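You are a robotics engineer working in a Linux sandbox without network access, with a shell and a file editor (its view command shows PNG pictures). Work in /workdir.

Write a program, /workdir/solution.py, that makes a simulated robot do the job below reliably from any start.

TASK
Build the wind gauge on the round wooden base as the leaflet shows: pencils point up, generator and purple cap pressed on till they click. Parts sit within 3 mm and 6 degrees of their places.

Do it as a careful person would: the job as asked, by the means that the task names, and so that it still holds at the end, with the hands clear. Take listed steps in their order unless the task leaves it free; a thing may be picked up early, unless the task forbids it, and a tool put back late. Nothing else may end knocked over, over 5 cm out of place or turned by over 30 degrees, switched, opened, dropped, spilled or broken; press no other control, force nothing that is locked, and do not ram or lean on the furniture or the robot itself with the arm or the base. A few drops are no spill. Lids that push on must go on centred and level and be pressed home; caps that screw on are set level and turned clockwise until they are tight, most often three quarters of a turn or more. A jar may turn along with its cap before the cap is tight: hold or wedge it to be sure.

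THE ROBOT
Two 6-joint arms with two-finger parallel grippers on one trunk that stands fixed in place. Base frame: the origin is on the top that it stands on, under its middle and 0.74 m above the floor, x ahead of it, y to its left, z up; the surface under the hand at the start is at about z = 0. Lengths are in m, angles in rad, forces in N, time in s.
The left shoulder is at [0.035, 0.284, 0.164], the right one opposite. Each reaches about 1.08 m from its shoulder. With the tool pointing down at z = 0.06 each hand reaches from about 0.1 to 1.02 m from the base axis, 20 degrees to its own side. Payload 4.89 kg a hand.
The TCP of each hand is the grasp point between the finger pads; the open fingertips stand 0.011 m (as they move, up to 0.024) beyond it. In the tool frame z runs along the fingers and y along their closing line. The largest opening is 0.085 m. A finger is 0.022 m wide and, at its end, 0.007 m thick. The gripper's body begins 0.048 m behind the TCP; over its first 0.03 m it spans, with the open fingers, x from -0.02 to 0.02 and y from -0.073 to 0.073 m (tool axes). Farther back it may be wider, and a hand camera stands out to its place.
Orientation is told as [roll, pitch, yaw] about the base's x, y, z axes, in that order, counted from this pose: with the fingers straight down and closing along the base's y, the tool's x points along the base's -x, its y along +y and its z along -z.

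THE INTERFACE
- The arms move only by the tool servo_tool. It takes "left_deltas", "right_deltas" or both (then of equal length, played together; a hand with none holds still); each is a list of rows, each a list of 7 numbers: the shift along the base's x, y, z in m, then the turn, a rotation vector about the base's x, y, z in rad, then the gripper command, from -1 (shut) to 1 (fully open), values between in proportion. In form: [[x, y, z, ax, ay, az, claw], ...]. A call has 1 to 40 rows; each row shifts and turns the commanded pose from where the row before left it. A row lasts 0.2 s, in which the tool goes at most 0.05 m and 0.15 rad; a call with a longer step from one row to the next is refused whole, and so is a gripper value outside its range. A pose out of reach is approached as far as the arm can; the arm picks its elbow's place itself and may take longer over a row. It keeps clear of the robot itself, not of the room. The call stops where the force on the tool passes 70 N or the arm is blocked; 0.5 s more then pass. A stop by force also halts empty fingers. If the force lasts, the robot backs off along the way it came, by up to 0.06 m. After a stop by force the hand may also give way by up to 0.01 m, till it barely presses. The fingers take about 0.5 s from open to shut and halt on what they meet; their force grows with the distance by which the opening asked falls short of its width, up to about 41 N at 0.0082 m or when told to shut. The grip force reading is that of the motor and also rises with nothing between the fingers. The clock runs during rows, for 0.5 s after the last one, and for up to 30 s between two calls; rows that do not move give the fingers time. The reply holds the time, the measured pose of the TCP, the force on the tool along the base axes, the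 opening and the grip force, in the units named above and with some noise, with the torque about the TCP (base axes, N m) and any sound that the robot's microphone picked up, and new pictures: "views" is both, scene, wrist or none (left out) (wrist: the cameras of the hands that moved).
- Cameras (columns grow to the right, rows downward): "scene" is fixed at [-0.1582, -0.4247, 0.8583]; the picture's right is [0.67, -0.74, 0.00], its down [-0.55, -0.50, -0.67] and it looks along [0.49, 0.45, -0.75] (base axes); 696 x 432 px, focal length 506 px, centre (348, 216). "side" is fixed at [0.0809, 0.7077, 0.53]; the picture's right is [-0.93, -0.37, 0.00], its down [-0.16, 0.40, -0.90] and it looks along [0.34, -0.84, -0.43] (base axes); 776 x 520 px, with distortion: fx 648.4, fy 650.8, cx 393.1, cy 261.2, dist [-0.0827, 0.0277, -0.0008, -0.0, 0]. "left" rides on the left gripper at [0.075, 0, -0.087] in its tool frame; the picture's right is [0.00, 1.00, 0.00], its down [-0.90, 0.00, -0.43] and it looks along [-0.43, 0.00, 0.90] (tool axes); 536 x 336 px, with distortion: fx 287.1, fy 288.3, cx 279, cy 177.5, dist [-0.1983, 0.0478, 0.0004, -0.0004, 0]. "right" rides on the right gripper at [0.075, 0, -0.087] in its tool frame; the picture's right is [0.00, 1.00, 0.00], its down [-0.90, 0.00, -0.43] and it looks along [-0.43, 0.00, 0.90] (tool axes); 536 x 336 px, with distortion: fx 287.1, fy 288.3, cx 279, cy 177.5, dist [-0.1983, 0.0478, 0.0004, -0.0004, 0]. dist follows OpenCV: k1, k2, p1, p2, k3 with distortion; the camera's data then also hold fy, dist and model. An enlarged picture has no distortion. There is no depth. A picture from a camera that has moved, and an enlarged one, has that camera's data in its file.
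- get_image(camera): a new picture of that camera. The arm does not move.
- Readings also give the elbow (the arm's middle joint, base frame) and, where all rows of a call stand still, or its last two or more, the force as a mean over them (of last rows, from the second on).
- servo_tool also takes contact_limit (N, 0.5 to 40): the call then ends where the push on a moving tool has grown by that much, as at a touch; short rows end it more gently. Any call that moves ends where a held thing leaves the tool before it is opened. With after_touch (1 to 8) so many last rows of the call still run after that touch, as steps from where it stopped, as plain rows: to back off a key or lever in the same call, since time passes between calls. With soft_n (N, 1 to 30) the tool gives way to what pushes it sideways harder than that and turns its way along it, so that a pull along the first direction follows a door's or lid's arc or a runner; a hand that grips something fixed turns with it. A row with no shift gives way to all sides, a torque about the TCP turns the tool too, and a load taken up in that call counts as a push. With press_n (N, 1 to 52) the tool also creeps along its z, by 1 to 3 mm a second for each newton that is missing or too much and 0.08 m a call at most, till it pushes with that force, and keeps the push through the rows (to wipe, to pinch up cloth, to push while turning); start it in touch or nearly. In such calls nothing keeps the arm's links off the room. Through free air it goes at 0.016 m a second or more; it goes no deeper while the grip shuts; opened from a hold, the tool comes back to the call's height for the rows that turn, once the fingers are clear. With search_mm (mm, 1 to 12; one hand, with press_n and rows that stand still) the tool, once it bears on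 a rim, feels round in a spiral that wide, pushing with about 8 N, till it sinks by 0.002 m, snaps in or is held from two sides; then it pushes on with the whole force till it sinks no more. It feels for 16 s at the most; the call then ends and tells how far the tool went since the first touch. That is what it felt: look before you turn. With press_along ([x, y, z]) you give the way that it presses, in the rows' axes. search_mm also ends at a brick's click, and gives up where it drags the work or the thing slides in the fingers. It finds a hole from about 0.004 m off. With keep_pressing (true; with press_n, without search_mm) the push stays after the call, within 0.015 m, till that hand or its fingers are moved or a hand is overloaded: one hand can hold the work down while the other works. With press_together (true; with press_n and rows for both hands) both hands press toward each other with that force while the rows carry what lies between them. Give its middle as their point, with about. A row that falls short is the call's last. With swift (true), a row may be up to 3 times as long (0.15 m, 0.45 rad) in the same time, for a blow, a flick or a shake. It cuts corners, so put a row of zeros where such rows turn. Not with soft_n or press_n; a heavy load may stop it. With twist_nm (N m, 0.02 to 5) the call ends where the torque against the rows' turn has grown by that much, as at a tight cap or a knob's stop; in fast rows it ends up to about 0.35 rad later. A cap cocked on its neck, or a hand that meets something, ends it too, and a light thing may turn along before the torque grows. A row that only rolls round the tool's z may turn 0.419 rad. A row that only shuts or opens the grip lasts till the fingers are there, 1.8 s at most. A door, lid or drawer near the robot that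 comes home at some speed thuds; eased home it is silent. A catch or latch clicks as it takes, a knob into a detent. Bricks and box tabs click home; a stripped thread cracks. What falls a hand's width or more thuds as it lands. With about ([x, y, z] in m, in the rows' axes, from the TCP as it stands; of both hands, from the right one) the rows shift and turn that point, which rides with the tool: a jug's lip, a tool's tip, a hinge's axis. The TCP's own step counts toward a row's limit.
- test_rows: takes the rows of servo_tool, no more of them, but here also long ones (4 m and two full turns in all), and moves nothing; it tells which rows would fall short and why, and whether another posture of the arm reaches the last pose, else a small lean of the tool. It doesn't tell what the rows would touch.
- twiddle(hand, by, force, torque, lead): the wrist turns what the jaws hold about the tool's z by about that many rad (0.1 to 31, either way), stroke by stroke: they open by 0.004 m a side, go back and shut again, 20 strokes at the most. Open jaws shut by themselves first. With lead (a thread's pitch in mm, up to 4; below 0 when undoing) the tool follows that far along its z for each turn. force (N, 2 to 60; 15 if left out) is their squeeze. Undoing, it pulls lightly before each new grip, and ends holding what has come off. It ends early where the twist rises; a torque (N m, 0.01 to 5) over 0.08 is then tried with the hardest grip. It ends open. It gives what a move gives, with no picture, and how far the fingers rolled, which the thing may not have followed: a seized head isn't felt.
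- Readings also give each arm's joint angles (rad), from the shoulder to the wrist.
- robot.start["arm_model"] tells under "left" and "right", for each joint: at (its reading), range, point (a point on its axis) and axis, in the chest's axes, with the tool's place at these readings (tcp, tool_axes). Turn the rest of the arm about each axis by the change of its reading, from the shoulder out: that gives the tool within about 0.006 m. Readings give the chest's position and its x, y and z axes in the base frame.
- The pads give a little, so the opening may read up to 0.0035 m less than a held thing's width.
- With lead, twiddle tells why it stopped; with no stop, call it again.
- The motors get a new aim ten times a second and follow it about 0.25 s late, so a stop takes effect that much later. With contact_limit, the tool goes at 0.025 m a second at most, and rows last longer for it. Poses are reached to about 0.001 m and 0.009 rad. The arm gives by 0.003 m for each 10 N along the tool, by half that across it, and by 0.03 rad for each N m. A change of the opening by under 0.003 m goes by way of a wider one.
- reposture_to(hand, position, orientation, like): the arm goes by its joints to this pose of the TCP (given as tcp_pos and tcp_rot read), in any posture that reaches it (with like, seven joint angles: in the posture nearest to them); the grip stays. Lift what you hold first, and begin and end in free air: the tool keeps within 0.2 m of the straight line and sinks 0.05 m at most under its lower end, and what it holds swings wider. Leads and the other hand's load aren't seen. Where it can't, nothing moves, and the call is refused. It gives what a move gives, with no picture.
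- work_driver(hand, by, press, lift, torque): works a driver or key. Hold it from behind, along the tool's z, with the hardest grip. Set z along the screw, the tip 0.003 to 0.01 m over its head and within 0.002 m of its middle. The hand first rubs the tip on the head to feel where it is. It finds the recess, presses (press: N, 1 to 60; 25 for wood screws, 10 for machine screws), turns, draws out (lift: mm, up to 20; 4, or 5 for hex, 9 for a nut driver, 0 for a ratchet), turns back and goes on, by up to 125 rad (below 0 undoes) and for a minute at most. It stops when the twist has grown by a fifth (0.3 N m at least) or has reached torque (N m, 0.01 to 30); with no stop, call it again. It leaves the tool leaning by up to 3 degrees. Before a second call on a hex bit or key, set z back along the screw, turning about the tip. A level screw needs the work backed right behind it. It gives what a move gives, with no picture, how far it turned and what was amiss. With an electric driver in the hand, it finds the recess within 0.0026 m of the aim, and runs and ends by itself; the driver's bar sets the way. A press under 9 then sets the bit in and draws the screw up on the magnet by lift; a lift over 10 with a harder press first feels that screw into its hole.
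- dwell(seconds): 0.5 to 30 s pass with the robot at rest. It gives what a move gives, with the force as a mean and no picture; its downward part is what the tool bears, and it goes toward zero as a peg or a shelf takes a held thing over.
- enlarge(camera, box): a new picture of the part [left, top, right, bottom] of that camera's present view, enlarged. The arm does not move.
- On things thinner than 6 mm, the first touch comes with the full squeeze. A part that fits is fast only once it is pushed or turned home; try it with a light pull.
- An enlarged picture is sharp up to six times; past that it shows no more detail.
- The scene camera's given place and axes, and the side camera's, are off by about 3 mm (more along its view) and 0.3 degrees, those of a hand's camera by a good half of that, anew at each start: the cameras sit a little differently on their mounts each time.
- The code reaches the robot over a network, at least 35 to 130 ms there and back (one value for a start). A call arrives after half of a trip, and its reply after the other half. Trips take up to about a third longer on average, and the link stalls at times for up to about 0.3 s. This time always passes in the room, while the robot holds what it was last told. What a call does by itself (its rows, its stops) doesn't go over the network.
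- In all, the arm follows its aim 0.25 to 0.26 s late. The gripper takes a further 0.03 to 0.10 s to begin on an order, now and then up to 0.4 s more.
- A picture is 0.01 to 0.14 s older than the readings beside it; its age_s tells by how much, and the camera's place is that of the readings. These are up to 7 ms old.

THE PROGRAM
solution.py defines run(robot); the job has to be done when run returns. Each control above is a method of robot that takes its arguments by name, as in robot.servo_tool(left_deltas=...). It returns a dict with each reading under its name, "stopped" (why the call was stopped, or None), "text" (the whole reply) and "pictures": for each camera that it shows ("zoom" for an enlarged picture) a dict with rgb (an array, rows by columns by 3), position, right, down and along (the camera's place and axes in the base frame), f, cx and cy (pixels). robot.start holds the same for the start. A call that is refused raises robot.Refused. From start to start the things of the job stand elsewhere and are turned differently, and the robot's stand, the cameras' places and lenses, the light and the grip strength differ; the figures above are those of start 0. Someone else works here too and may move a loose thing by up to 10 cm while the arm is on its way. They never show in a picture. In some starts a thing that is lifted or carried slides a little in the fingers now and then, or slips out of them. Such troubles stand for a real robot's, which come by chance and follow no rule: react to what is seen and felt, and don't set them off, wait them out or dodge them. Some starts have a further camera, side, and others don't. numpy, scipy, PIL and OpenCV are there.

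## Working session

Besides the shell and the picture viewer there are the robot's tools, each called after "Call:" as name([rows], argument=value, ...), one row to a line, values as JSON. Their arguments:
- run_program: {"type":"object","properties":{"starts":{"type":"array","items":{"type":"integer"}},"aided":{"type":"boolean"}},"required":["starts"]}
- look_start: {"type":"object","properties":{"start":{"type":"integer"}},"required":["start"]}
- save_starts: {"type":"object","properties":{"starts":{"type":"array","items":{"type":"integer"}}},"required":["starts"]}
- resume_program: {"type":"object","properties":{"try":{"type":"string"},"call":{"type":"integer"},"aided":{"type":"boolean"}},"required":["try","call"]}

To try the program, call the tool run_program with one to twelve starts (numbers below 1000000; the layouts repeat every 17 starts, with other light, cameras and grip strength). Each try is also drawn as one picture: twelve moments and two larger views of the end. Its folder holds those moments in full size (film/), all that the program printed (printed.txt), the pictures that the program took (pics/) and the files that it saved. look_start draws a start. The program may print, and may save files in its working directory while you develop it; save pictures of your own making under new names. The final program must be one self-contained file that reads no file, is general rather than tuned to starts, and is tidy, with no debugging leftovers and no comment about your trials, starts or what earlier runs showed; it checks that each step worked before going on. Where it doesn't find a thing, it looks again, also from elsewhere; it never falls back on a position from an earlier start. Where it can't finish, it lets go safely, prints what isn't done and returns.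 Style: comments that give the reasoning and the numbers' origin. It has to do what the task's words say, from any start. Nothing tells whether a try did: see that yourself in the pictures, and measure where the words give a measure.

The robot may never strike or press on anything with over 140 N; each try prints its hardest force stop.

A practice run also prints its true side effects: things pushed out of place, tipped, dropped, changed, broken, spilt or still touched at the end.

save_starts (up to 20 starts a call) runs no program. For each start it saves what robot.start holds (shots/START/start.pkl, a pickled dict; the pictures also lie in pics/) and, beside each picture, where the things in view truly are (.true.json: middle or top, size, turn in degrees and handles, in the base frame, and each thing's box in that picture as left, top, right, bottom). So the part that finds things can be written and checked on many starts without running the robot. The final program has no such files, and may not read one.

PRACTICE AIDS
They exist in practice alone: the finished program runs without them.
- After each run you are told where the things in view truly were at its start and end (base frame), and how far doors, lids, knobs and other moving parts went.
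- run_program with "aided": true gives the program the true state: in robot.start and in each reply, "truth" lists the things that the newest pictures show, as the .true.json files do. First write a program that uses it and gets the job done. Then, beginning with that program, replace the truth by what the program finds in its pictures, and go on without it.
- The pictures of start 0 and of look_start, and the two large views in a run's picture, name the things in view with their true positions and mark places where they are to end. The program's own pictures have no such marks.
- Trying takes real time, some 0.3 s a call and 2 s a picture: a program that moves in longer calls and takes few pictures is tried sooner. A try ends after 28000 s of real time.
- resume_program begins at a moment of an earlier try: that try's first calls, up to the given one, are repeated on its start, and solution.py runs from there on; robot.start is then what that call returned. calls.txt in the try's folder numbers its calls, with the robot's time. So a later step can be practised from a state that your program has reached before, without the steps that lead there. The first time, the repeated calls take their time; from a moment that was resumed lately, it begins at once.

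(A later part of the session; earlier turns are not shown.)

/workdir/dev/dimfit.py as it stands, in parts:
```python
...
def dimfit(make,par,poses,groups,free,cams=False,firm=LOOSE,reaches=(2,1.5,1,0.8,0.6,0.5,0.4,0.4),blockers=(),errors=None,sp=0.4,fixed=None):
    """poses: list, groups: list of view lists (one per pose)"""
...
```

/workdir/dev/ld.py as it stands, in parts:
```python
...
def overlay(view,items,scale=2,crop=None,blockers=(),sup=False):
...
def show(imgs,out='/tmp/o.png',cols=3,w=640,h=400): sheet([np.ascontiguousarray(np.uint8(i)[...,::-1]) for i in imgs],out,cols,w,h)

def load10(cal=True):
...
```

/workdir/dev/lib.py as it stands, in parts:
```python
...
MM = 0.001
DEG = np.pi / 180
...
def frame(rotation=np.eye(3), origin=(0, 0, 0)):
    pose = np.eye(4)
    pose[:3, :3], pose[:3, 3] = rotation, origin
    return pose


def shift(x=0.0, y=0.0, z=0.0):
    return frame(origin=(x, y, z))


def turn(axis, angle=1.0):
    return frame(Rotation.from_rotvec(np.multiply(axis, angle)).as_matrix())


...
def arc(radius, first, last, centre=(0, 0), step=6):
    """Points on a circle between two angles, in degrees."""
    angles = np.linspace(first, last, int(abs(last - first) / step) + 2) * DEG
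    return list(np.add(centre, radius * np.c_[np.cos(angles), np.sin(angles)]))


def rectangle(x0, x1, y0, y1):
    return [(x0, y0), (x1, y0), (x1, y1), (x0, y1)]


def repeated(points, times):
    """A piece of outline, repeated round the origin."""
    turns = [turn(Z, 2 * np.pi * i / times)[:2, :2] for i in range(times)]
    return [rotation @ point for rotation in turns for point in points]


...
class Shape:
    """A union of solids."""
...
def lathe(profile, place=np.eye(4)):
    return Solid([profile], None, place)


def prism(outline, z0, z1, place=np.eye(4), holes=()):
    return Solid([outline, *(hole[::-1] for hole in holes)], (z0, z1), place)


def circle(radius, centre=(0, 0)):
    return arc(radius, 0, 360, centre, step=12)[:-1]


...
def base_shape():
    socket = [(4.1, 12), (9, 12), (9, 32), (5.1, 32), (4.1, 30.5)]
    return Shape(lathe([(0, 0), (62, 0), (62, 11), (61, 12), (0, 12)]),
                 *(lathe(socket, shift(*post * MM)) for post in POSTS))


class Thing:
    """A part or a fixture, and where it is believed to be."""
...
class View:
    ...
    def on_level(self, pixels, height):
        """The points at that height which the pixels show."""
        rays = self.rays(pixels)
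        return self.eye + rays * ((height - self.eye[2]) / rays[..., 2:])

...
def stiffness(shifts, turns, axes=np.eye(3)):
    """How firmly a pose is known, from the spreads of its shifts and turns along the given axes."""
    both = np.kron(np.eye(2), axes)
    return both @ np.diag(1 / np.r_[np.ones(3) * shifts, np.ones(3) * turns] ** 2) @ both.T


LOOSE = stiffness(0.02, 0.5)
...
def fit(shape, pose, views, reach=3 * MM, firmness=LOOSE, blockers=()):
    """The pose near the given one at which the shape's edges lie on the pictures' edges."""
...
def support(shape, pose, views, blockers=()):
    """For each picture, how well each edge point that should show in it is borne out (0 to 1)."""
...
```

View /tmp/o.png

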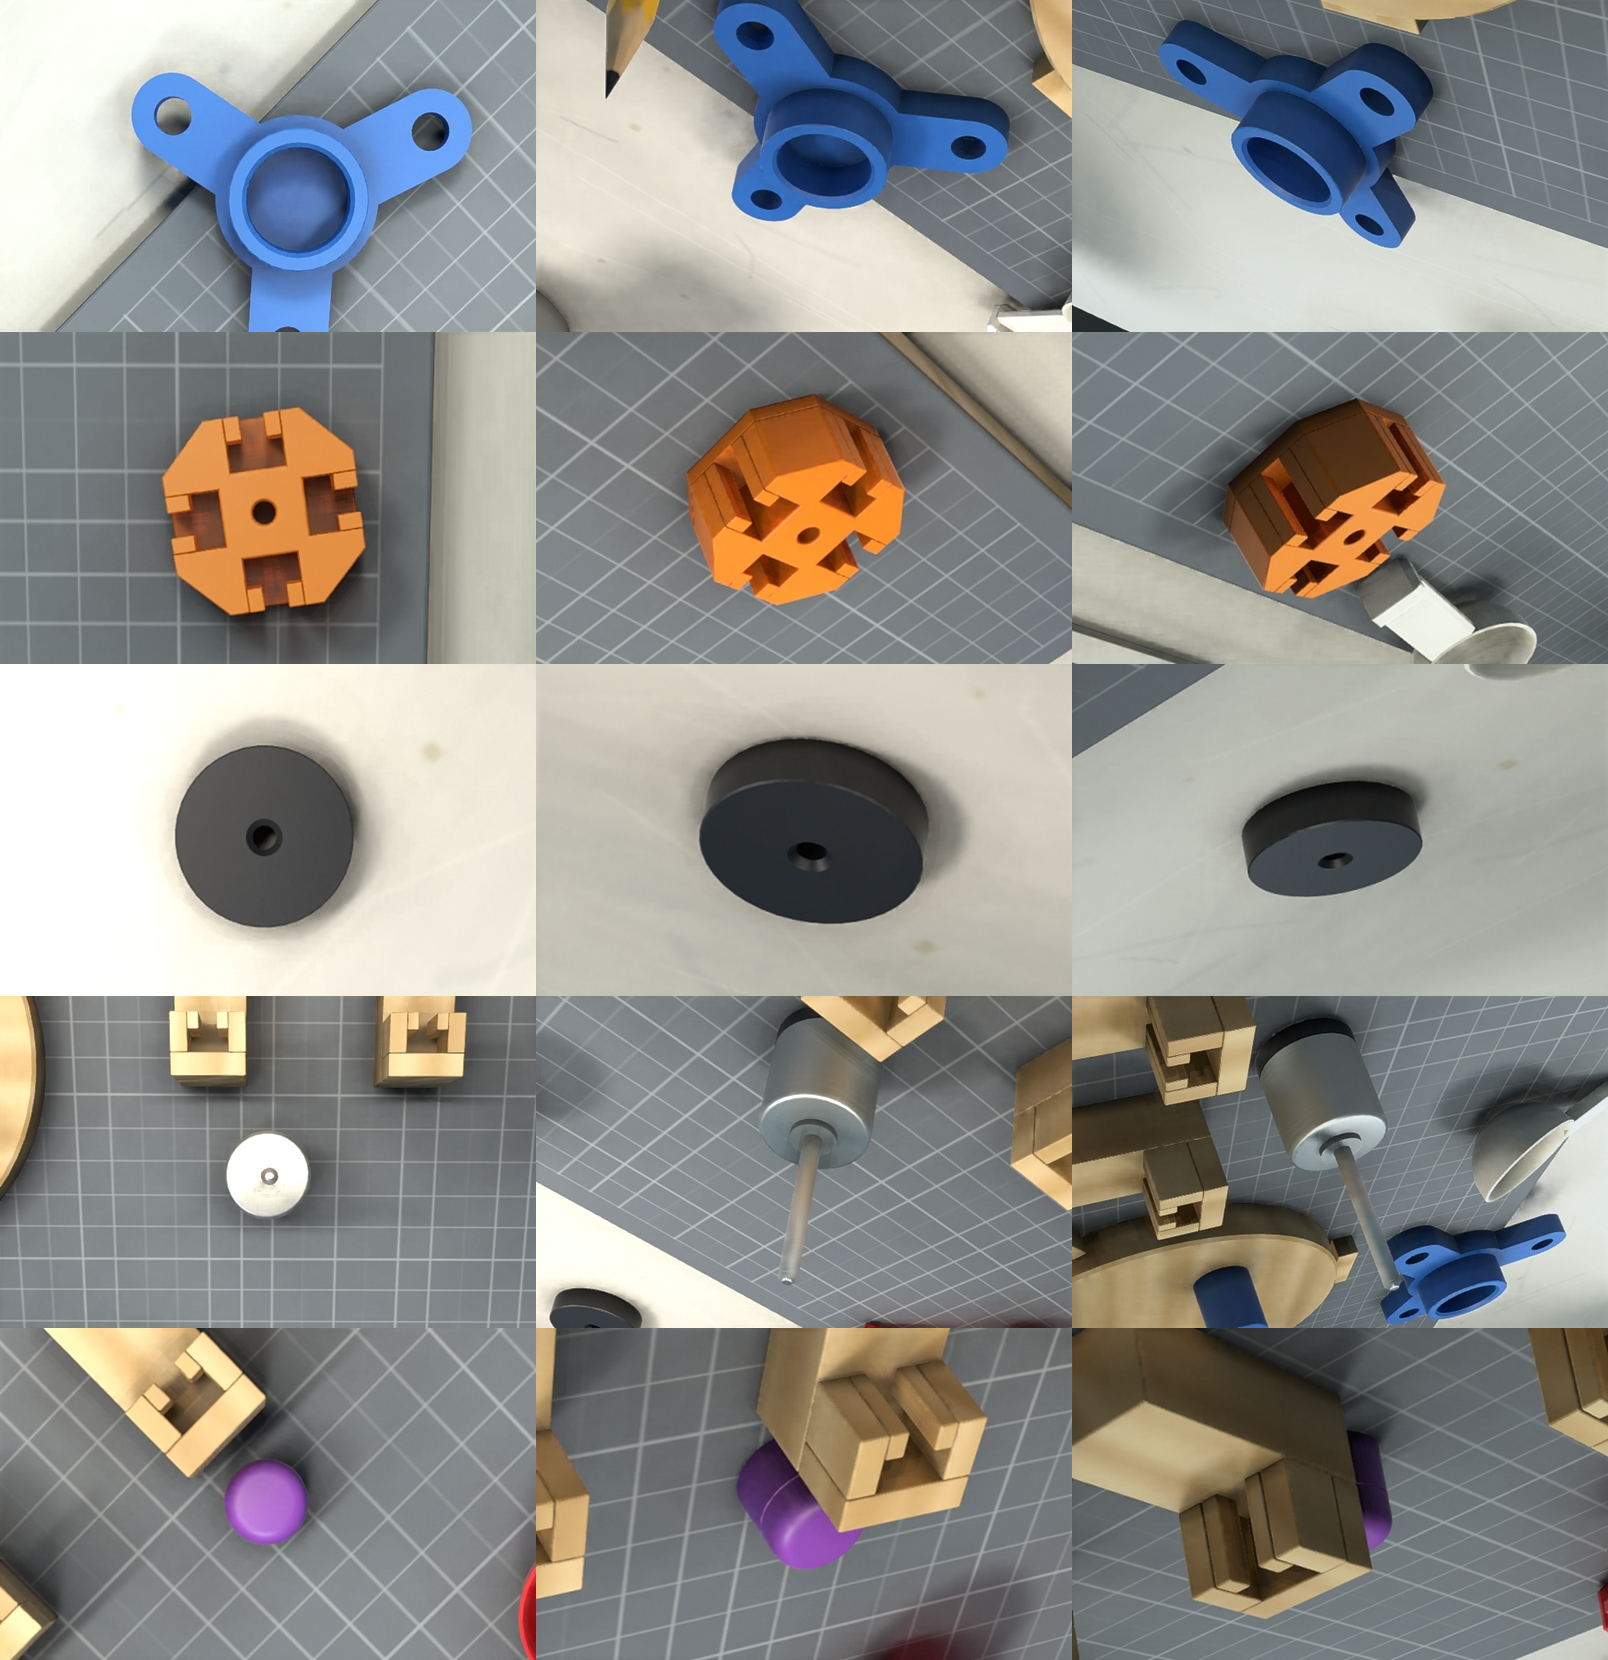

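View /tmp/o2.png

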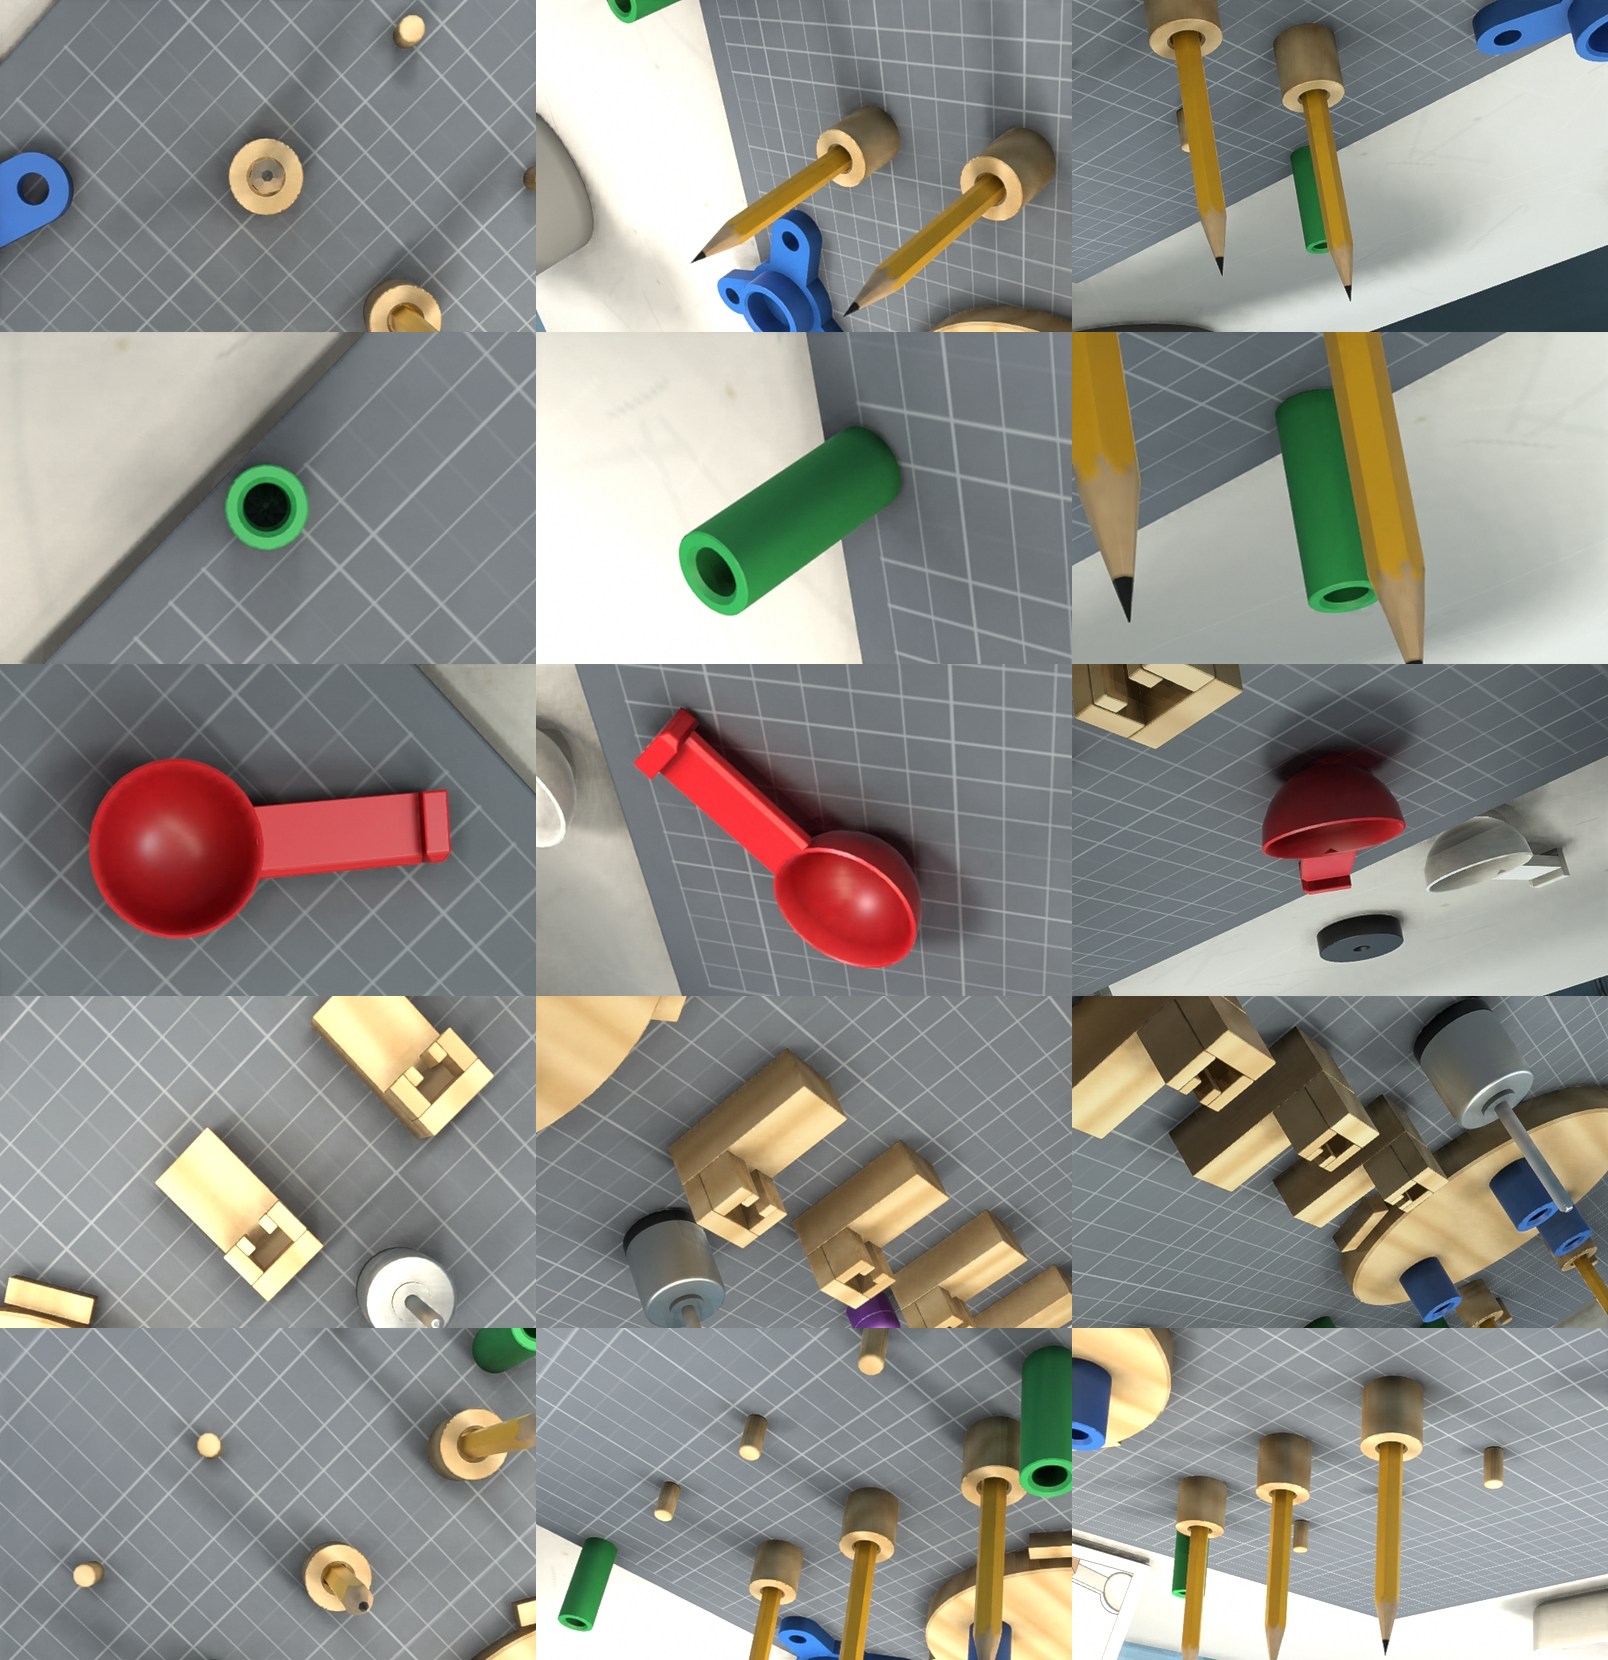

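```bash
cd /workdir && cat > dev/makers.py <<'EOF'
from dimfit import *
def deck(pr=36,w=10,rp=20,t=8,rh=4.5,ro=16,ri=12.3,c=1,H=20,fl=8):
    a=np.degrees(np.arcsin(w/rp))
    third=arc(w,0,180,(0,pr),12)+arc(rp,90+a,210-a,step=12)
    return Shape(prism(repeated(third,3),0,t,holes=[circle(rh,p) for p in repeated([(0,pr)],3)]),
                 lathe([(ri,t),(ro,t),(ro,H),(ri+c,H),(ri,H-c)]))
def hub(A=18,f=9,g=2.35,r1=13.2,r0=7.9,s=5.4,fl=3,H=17,rh=2.2):
    q=[(A,-f),(A,-g),(r1,-g),(r1,-s),(r0,-s),(r0,s),(r1,s),(r1,g),(A,g),(A,f)]
    return Shape(prism(repeated(q,4),fl,H,holes=[circle(rh)]),prism(repeated([(A,-f),(A,f)],4),0,fl,holes=[circle(rh)]))
def disc(R=17,H=8,rh=2.2,rc=3.5,dc=1.3): return Shape(lathe([(rh,0),(R,0),(R,H),(rc,H),(rh,H-dc)]))
def gen(R=12,B=26,c=0.7,rb=4.5,hb=2,rs=2,H=62.5,rt=1,ht=1.5): return Shape(lathe([(0,0),(R,0),(R,B-c),(R-c,B),(rb,B),(rb,B+hb),(rs,B+hb),(rs,H-ht),(rt,H),(0,H)]))
def cap(R=8,H=15,c=3): return Shape(lathe([(0,0),(R,0)]+arc(c,0,90,(R-c,H-c),12)+[(0,H)]))
def sleeve(R=7.5,H=40,rb=4.3,rc=5.5,dc=1.2): return Shape(lathe([(rb,dc),(rc,0),(R,0),(R,H),(rc,H),(rb,H-dc)]))
def pencil(R=4,B=72,H=88,rt=0.1,rc=3.7): return Shape(prism(repeated([(0,R)],6),0,B),lathe([(0,B),(rc,B),(rt,H),(0,H)]))
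def holder(R=9,H=15,rb=4.5): return Shape(lathe([(rb,0),(R,0),(R,H),(rb,H)]))
def peg(R=3,H=12,c=0.7): return Shape(lathe([(0,0),(R,0),(R,H-c),(R-c,H),(0,H)]))
def stand(L=40,w=9,h=13,a=15,H=27,b=5,s=5.4,g=2.35,d=10.3):
    q=[(0,-w),(a,-w),(a,-g),(d,-g),(d,-s),(b,-s),(b,s),(d,s),(d,g),(a,g),(a,w),(0,w)]
    return Shape(prism(rectangle(0,L,-w,w),0,h),prism(q,h,H))
ALONG_X=frame(np.c_[Y,Z,X])
def scoop(tl=4.6,tw=5,top=7,bot=7,c=1.5,hw=2,cx=54,R=17,wall=1.2,ry=2,hc=1,htop=7,hbot=7):
    tab=prism([(-tw+c,-bot),(tw-c,-bot),(tw,-bot+c),(tw,top),(-tw,top),(-tw,-bot+c)],0,tl,ALONG_X)
    handle=prism([(-hw+hc,-hbot),(hw-hc,-hbot),(hw,-hbot+hc),(hw,htop),(-hw,htop),(-hw,-hbot+hc)],tl,cx-R+wall,ALONG_X)
    bowl=lathe(arc(R,-90,0)+arc(R-wall,0,-90),shift(cx*MM,ry*MM,0)@turn(X,-90*DEG))
    return Shape(tab,handle,bowl)
import inspect
def defaults(f): return {k:p.default for k,p in inspect.signature(f).parameters.items()}
FLAT=stiffness([0.01,0.01,1e-5],[1e-4,1e-4,0.3])
EOF
cat > /tmp/a.py <<'EOF'
from makers import *
V,truth=load10()
def vs(*i): return [V[k][1] for k in i]
ims=[]
def do(mk,pose,views,free,firm=FLAT,**kw):
    print('---',mk.__name__)
    p=fit(mk(),pose,views,4*MM,firm)
    par,(p,),_=dimfit(mk,defaults(mk),[p],[views],free,firm=firm,reaches=(1.2,1,0.7,0.5,0.4,0.3),**kw)
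    S=mk(**par); ims.extend(overlay(v,[(S,p)],3,crop=10,sup=True) for v in views[:3])
do(deck,shift(.206,-.015,.012)@turn(Z,102*DEG)@shift(0,-0.009,0),vs(12,13,14),['pr','w','rp','t','rh','ro','ri','c','H'],sp=0.6)
do(hub,shift(.442,-.253,.012)@turn(Z,98*DEG),vs(15,16,17),['A','f','g','r1','r0','s','fl','H','rh'])
do(disc,shift(.12,-.213,0),vs(18,19,20),['R','H','rh','rc','dc'])
do(gen,shift(.301,-.173,.012),vs(21,22,23,36,37,38),['R','B','c','rb','hb','rs','H','rt','ht'])
show(ims,cols=3,w=560,h=440)
EOF
time dev/py /tmp/a.py
```

```text
--- deck
rms mm [0.069 0.106 0.063]
{'pr': (36.02, 0.03), 'w': (10.04, 0.02), 'rp': (20.09, 0.03), 't': (7.93, 0.02), 'rh': (4.49, 0.03), 'ro': (16.32, 0.03), 'ri': (12.25, 0.03), 'c': (0.96, 0.03), 'H': (19.85, 0.03)}
pose [215.12 -13.03  11.99] [ -0.    -0.   101.98]
--- hub
rms mm [0.072 0.105 0.11 ]
{'A': (18.09, 0.02), 'f': (8.86, 0.04), 'g': (2.34, 0.03), 'r1': (13.64, 0.05), 'r0': (7.93, 0.04), 's': (5.44, 0.03), 'fl': (3.14, 0.09), 'H': (17.02, 0.02), 'rh': (2.25, 0.04)}
pose [ 442.12 -252.76   12.01] [-0.    0.   98.12]
--- disc
rms mm [0.109 0.097 0.088]
{'R': (16.85, 0.02), 'H': (7.88, 0.04), 'rh': (2.19, 0.06), 'rc': (3.38, 0.06), 'dc': (0.93, 0.12)}
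pose [ 120.23 -213.28    0.  ] [-0.   -0.    0.04]
--- gen
rms mm [0.098 0.093 0.117 0.125 0.141 0.108]
{'R': (11.64, 0.02), 'B': (26.01, 0.03), 'c': (0.39, 0.03), 'rb': (4.92, 0.04), 'hb': (1.47, 0.06), 'rs': (1.96, 0.02), 'H': (62.5, 0.13), 'rt': (1.08, 0.12), 'ht': (1.06, 0.23)}
pose [ 300.95 -172.99   12.  ] [-0.   -0.   -0.06]
real	0m16.878s
user	0m15.870s
sys	0m0.734s
```

View /tmp/o.png

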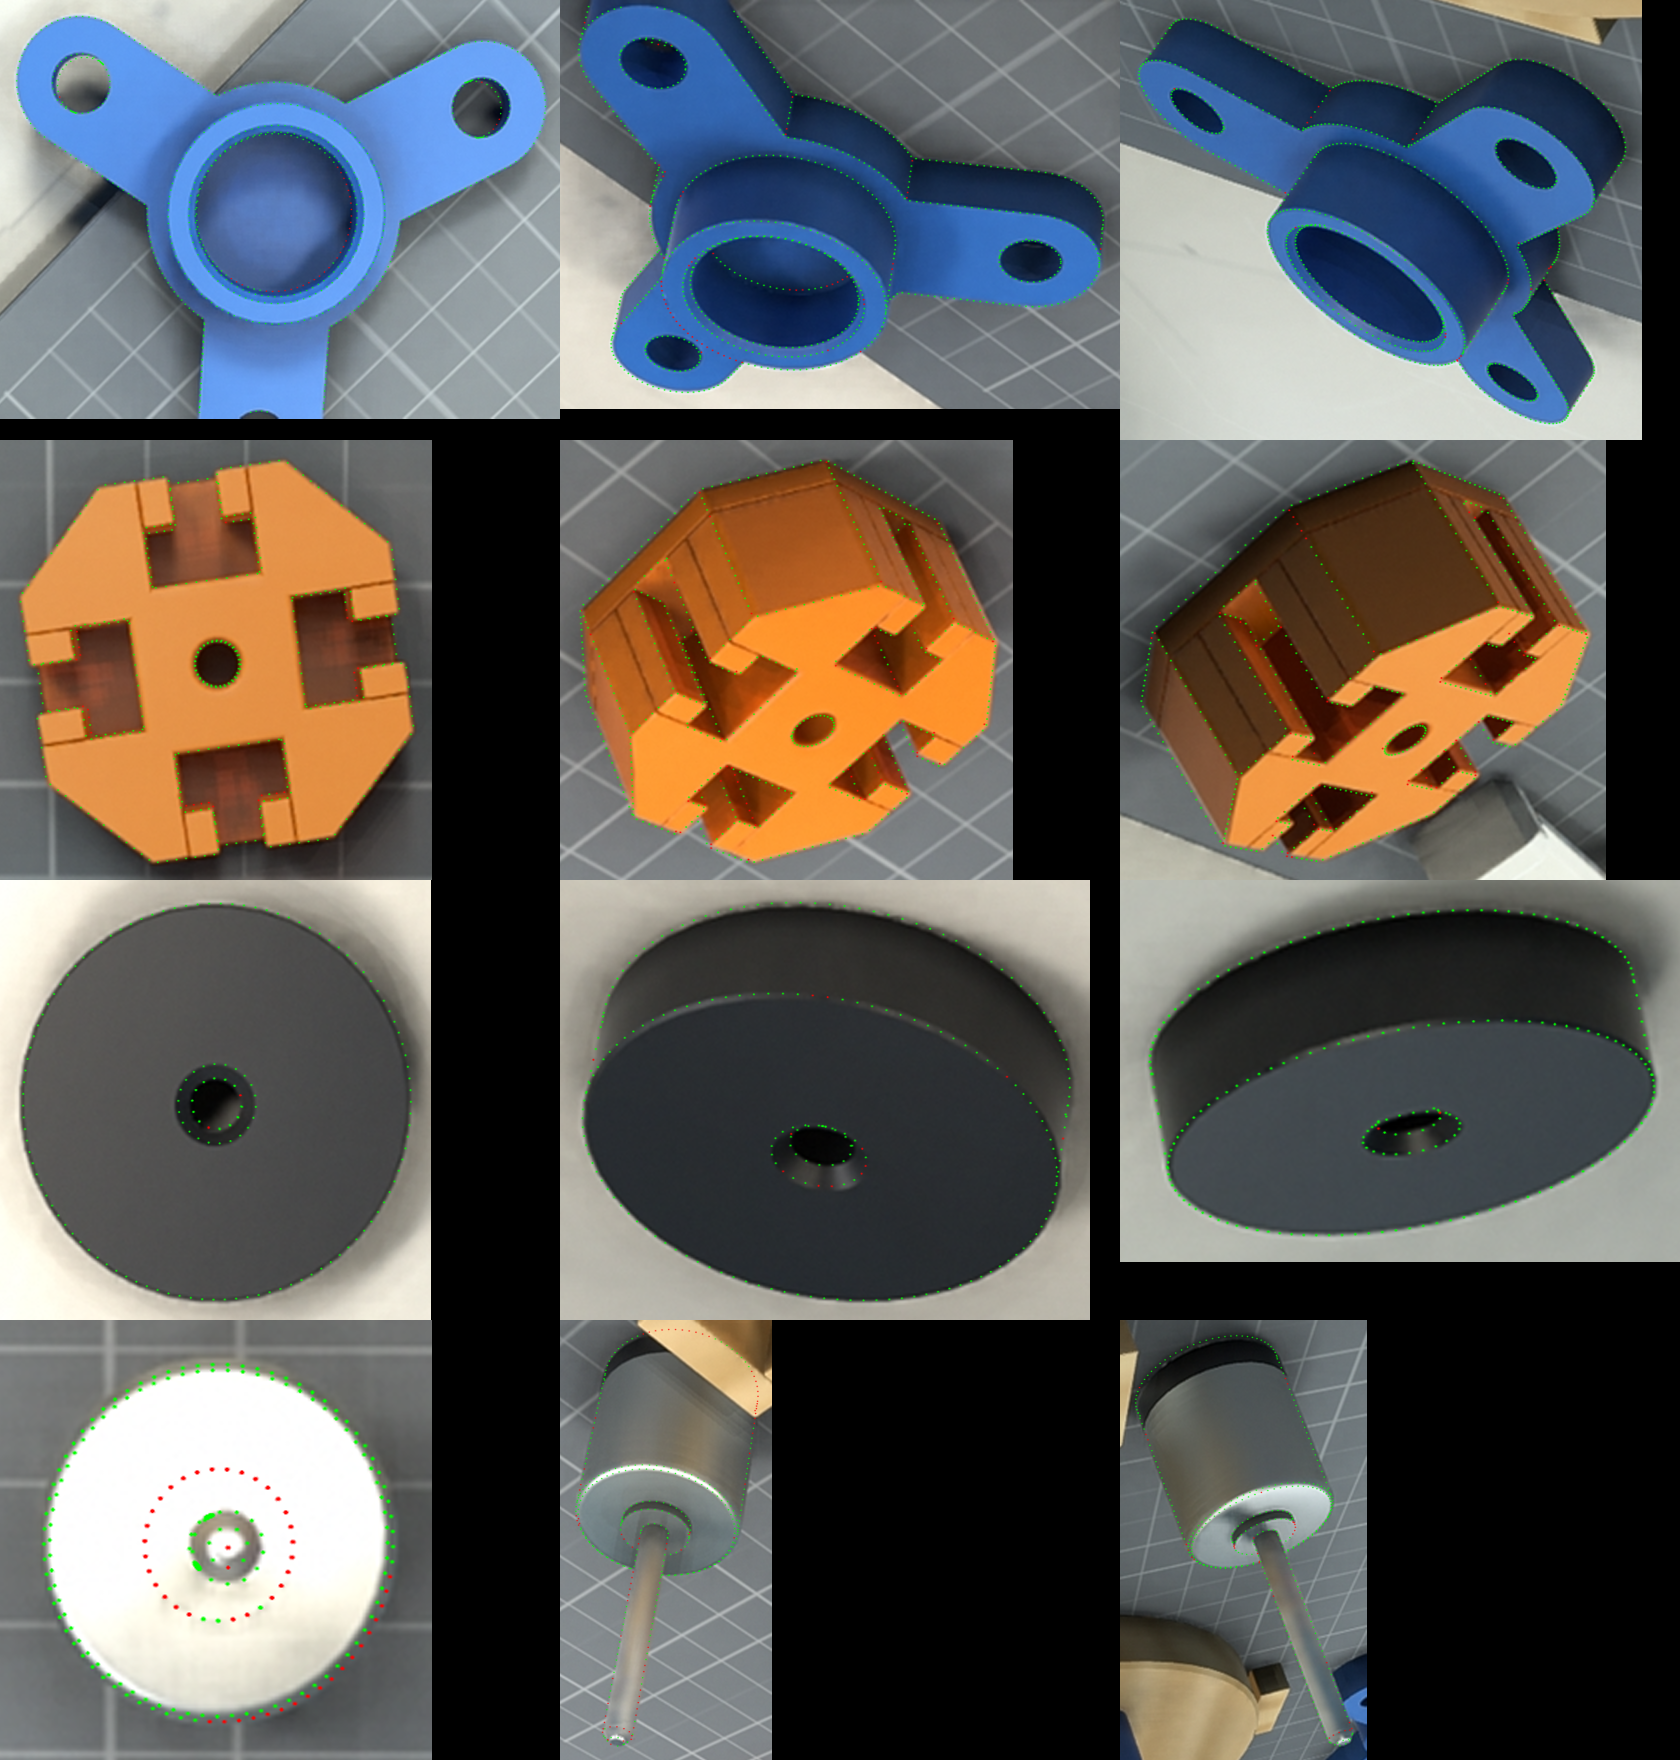

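```bash
cd /workdir && cat > /tmp/a.py <<'EOF'
from makers import *
V,truth=load10()
def vs(*i): return [V[k][1] for k in i]
ims=[]
def do(mk,pose,views,free,firm=FLAT,reach=4,**kw):
    print('---',mk.__name__)
    p=fit(mk(),pose,views,reach*MM,firm)
    par,(p,),_=dimfit(mk,defaults(mk),[p],[views],free,firm=firm,reaches=(2,1.5,1.2,1,0.7,0.5,0.4,0.3),**kw)
    S=mk(**par); ims.extend(overlay(v,[(S,p)],3,crop=15,sup=True) for v in views[:3])
do(cap,shift(.314,-.27,.012),vs(24,25,26),['R','H','c'])
do(sleeve,shift(.205,.123,.012),vs(30,31,32),['R','H','rb','rc','dc'])
do(pencil,shift(.27,.07,.012)@turn(Z,-90*DEG),vs(28,29,41,40,39),['R','B','H','rc'])
do(holder,shift(.27,.07,.012),vs(27,28,29,41,40,39),['R','H','rb'])
do(peg,shift(.325,.125,.012),vs(39,40,41),['R','H'],reach=12)
t=[t for t in truth if t['name']=='wind scoop'][0]
P=shift(*t['centre'])@turn(Z,-40*DEG)@turn(Y,-10*DEG)@turn(X,90*DEG)@shift(-.0355,.005,0)
do(scoop,P,vs(33,34,35),['tl','tw','top','bot','c','hw','R','wall','ry','htop','hbot','cx','hc'],firm=LOOSE)
show(ims,cols=6,w=330,h=330)
show(ims[-3:],'/tmp/o2.png',cols=3,w=660,h=500)
EOF
time dev/py /tmp/a.py
```

```text
--- cap
rms mm [0.067 0.063 0.062]
{'R': (7.91, 0.04), 'H': (14.36, 0.33), 'c': (1.75, 0.62)}
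pose [ 313.93 -270.09   12.  ] [ 0.    0.   -0.03]
--- sleeve
rms mm [0.126 0.078 0.078]
{'R': (7.39, 0.02), 'H': (39.95, 0.05), 'rb': (4.32, 0.05), 'rc': (5.35, 0.06), 'dc': (0.68, 0.1)}
pose [205.08 123.    12.  ] [-0.   -0.   -0.05]
--- pencil
rms mm [0.071 0.064 0.137 0.369]
{'R': (3.94, 0.02), 'B': (71.6, 0.53), 'H': (87.74, 0.24), 'rc': (3.5, 0.13)}
pose [270.04  69.96  12.  ] [  0.    0.  -90.8]
--- holder
rms mm [0.139 0.114 0.082 0.117 0.25 ]
{'R': (9.97, 0.03), 'H': (15.05, 0.11), 'rb': (5.23, 0.06)}
pose [269.99  70.05  12.  ] [-0.    0.   -0.03]
--- peg
rms mm [0.083 0.132 0.097]
{'R': (3.22, 0.04), 'H': (14.25, 0.12)}
pose [324.87 124.91  12.  ] [ 0.   -0.    0.01]
--- scoop
rms mm [0.061 0.107 0.105]
{'tl': (4.79, 0.09), 'tw': (4.97, 0.07), 'top': (6.94, 0.16), 'bot': (6.72, 0.14), 'c': (1.18, 0.16), 'hw': (2.05, 0.04), 'R': (17.0, 0.02), 'wall': (0.82, 0.05), 'ry': (2.56, 0.09), 'htop': (6.84, 0.08), 'hbot': (6.97, 0.09), 'cx': (53.43, 0.06), 'hc': (1.16, 0.07)}
pose [ 213.71 -268.13   17.1 ] [ 90.06 -10.26 -39.61]
real	0m14.942s
user	0m13.790s
sys	0m0.667s
```

View /tmp/o.png

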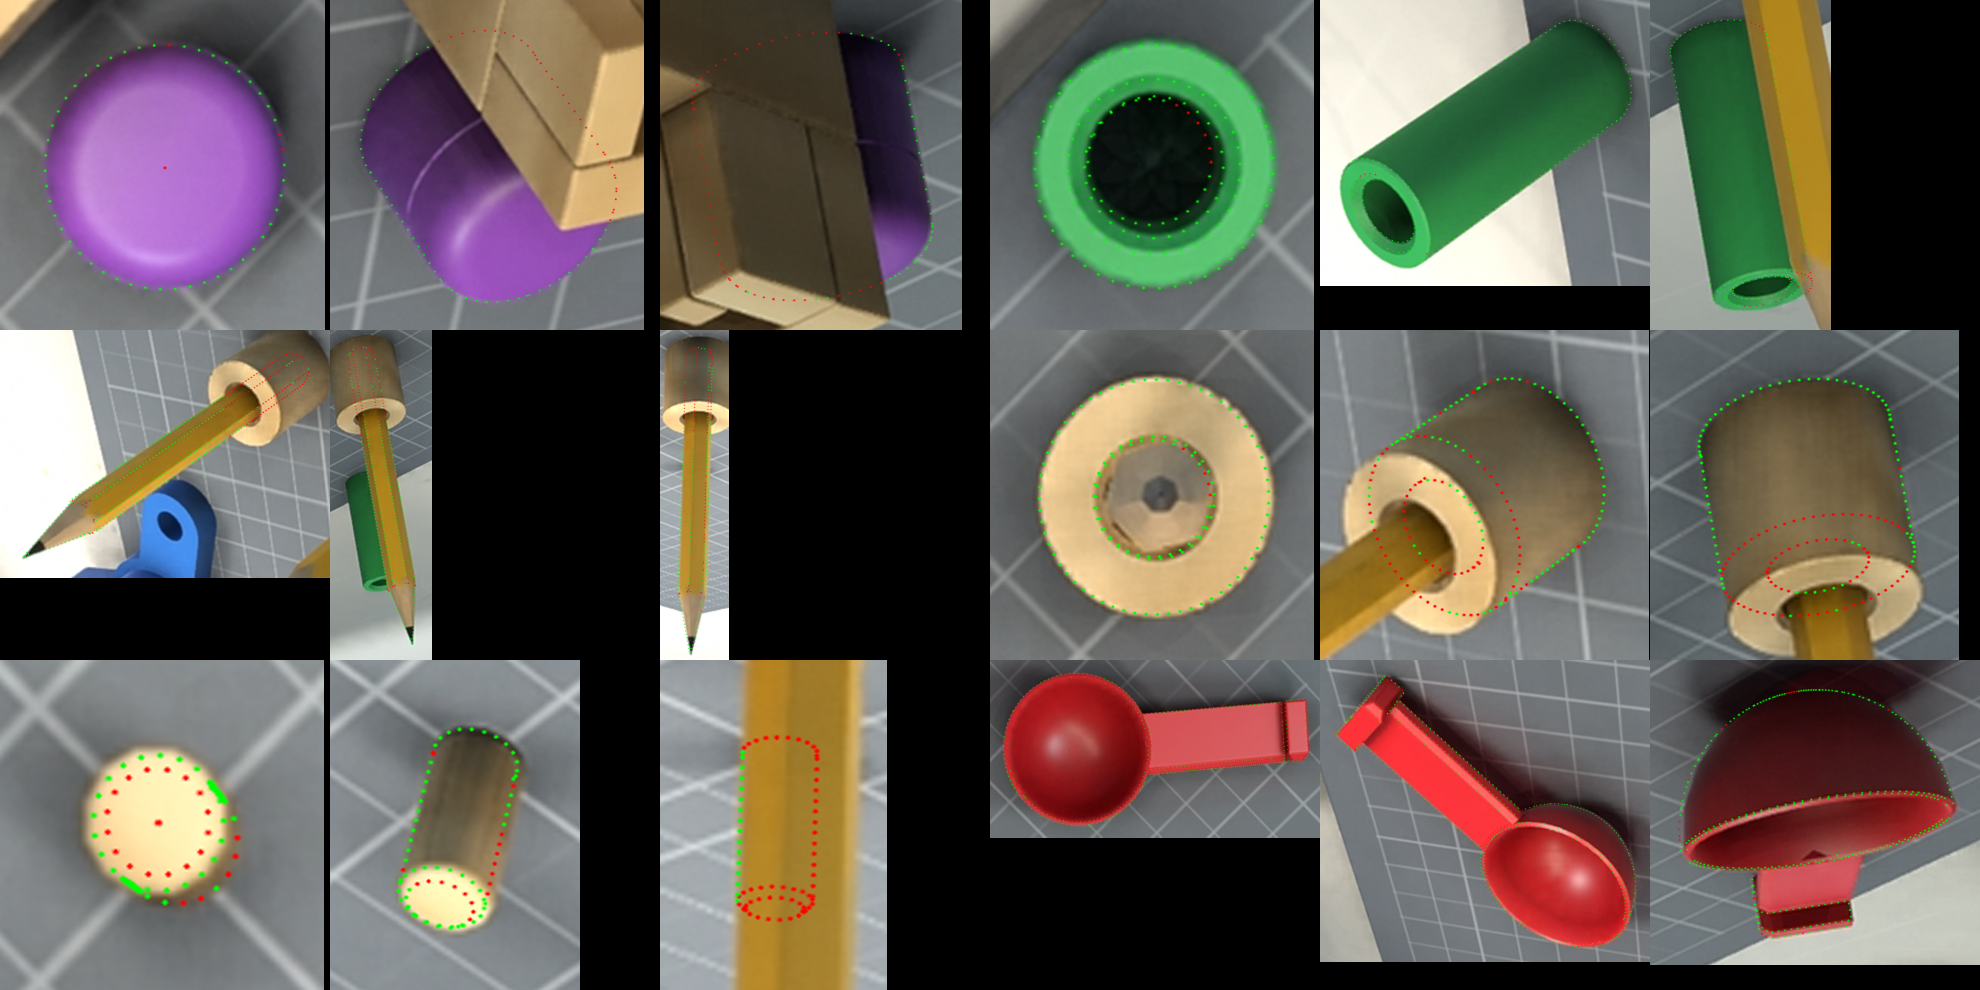

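```bash
cd /workdir && cat > /tmp/a.py <<'EOF'
from makers import *
V,truth=load10()
def vs(*i): return [V[k][1] for k in i]
ims=[]
def do(mk,pose,views,free,firm=FLAT,reach=4,init={},**kw):
    print('---',mk.__name__)
    d={**defaults(mk),**init}
    p=fit(mk(**d),pose,views,reach*MM,firm)
    par,(p,),_=dimfit(mk,d,[p],[views],free,firm=firm,reaches=(3,2.5,2,1.5,1.2,1,0.7,0.5,0.4,0.3),sp=0.7,**kw)
    S=mk(**par); ims.extend(overlay(v,[(S,p)],3,crop=25,sup=True) for v in views[:3]); return par,p
do(holder,shift(.27,.07,.012),vs(27,28,29,41,40,39),['R','H','rb'],init=dict(R=10,H=20,rb=5))
v=V[36][1]
for px in [(208,133),(157,188),(270,300),(322,250)]: print(np.round(v.on_level(np.array(px),0.03)*1000))
par,p=do(stand,shift(.3245,-.15,.012),vs(36,37,38,21,23),['L','w','h','a','H','b','s','g','d'],init=dict(L=40,w=10,h=14,H=29),reach=8)
S=stand(**par)
for y,ii in [(-.205,(36,37,21)),(-.26,(24,25,26,37)),(-.315,(24,25,26,37))]:
    q=fit(S,shift(p[0,3],y,.012),vs(*ii),10*MM,FLAT); print(np.round(q[:3,3]*1000,1),[round(s.mean(),2) for s in support(S,q,vs(*ii))])
def stops(r0=62.5,r1=69,w=12,H=10): return Shape(*(prism(rectangle(-w,w,-r1,-r0),0,H,turn(Z,a*120*DEG)) for a in range(3)))
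do(stops,shift(.335,-.045,.012)@turn(Z,-90*DEG),vs(7,9,8,1,2,3,4,10),['r0','r1','w','H'],reach=1,blockers=[Thing('b',base_shape(),shift(.335,-.045,.012)@turn(Z,-90*DEG))])
show(ims,cols=3,w=560,h=400)
EOF
time dev/py /tmp/a.py
```

```text
--- holder
rms mm [0.097 0.094 0.101 0.119 0.199]
{'R': (9.95, 0.03), 'H': (19.78, 0.05), 'rb': (5.16, 0.05)}
pose [270.1   70.06  12.  ] [-0.    0.   -0.09]
[ 368. -167.   30.]
[ 368. -147.   30.]
[ 327. -148.   30.]
[ 326. -167.   30.]
--- stand
rms mm [0.087 0.13  0.118 0.089 0.071]
{'L': (42.2, 0.08), 'w': (9.94, 0.03), 'h': (13.95, 0.05), 'a': (15.85, 0.06), 'H': (26.97, 0.04), 'b': (5.94, 0.07), 's': (5.43, 0.07), 'g': (2.47, 0.09), 'd': (11.81, 0.09)}
pose [ 326.94 -156.83   12.  ] [ 0.   -0.    0.11]
[ 327.4 -215.    12. ] [np.float64(0.9), np.float64(0.79), np.float64(0.86)]
[ 327.1 -273.    12. ] [np.float64(0.91), np.float64(0.89), np.float64(0.83), np.float64(0.61)]
[ 333.  -307.6   12. ] [np.float64(nan), np.float64(0.21), np.float64(0.34), np.float64(0.23)]
--- stops
rms mm [0.079 0.073 0.079 0.073 0.065 0.064 0.063 0.066]
{'r0': (62.85, 0.04), 'r1': (69.99, 0.02), 'w': (11.96, 0.03), 'H': (6.91, 0.05)}
pose [335.06 -44.95  12.  ] [  0.     0.   -89.83]/tmp/a.py:17: RuntimeWarning: Mean of empty slice.
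  q=fit(S,shift(p[0,3],y,.012),vs(*ii),10*MM,FLAT); print(np.round(q[:3,3]*1000,1),[round(s.mean(),2) for s in support(S,q,vs(*ii))])
numpy/_core/_methods.py:144: RuntimeWarning: invalid value encountered in scalar divide
  ret = ret.dtype.type(ret / rcount)

real	0m5.661s
user	0m5.410s
sys	0m0.245s
```

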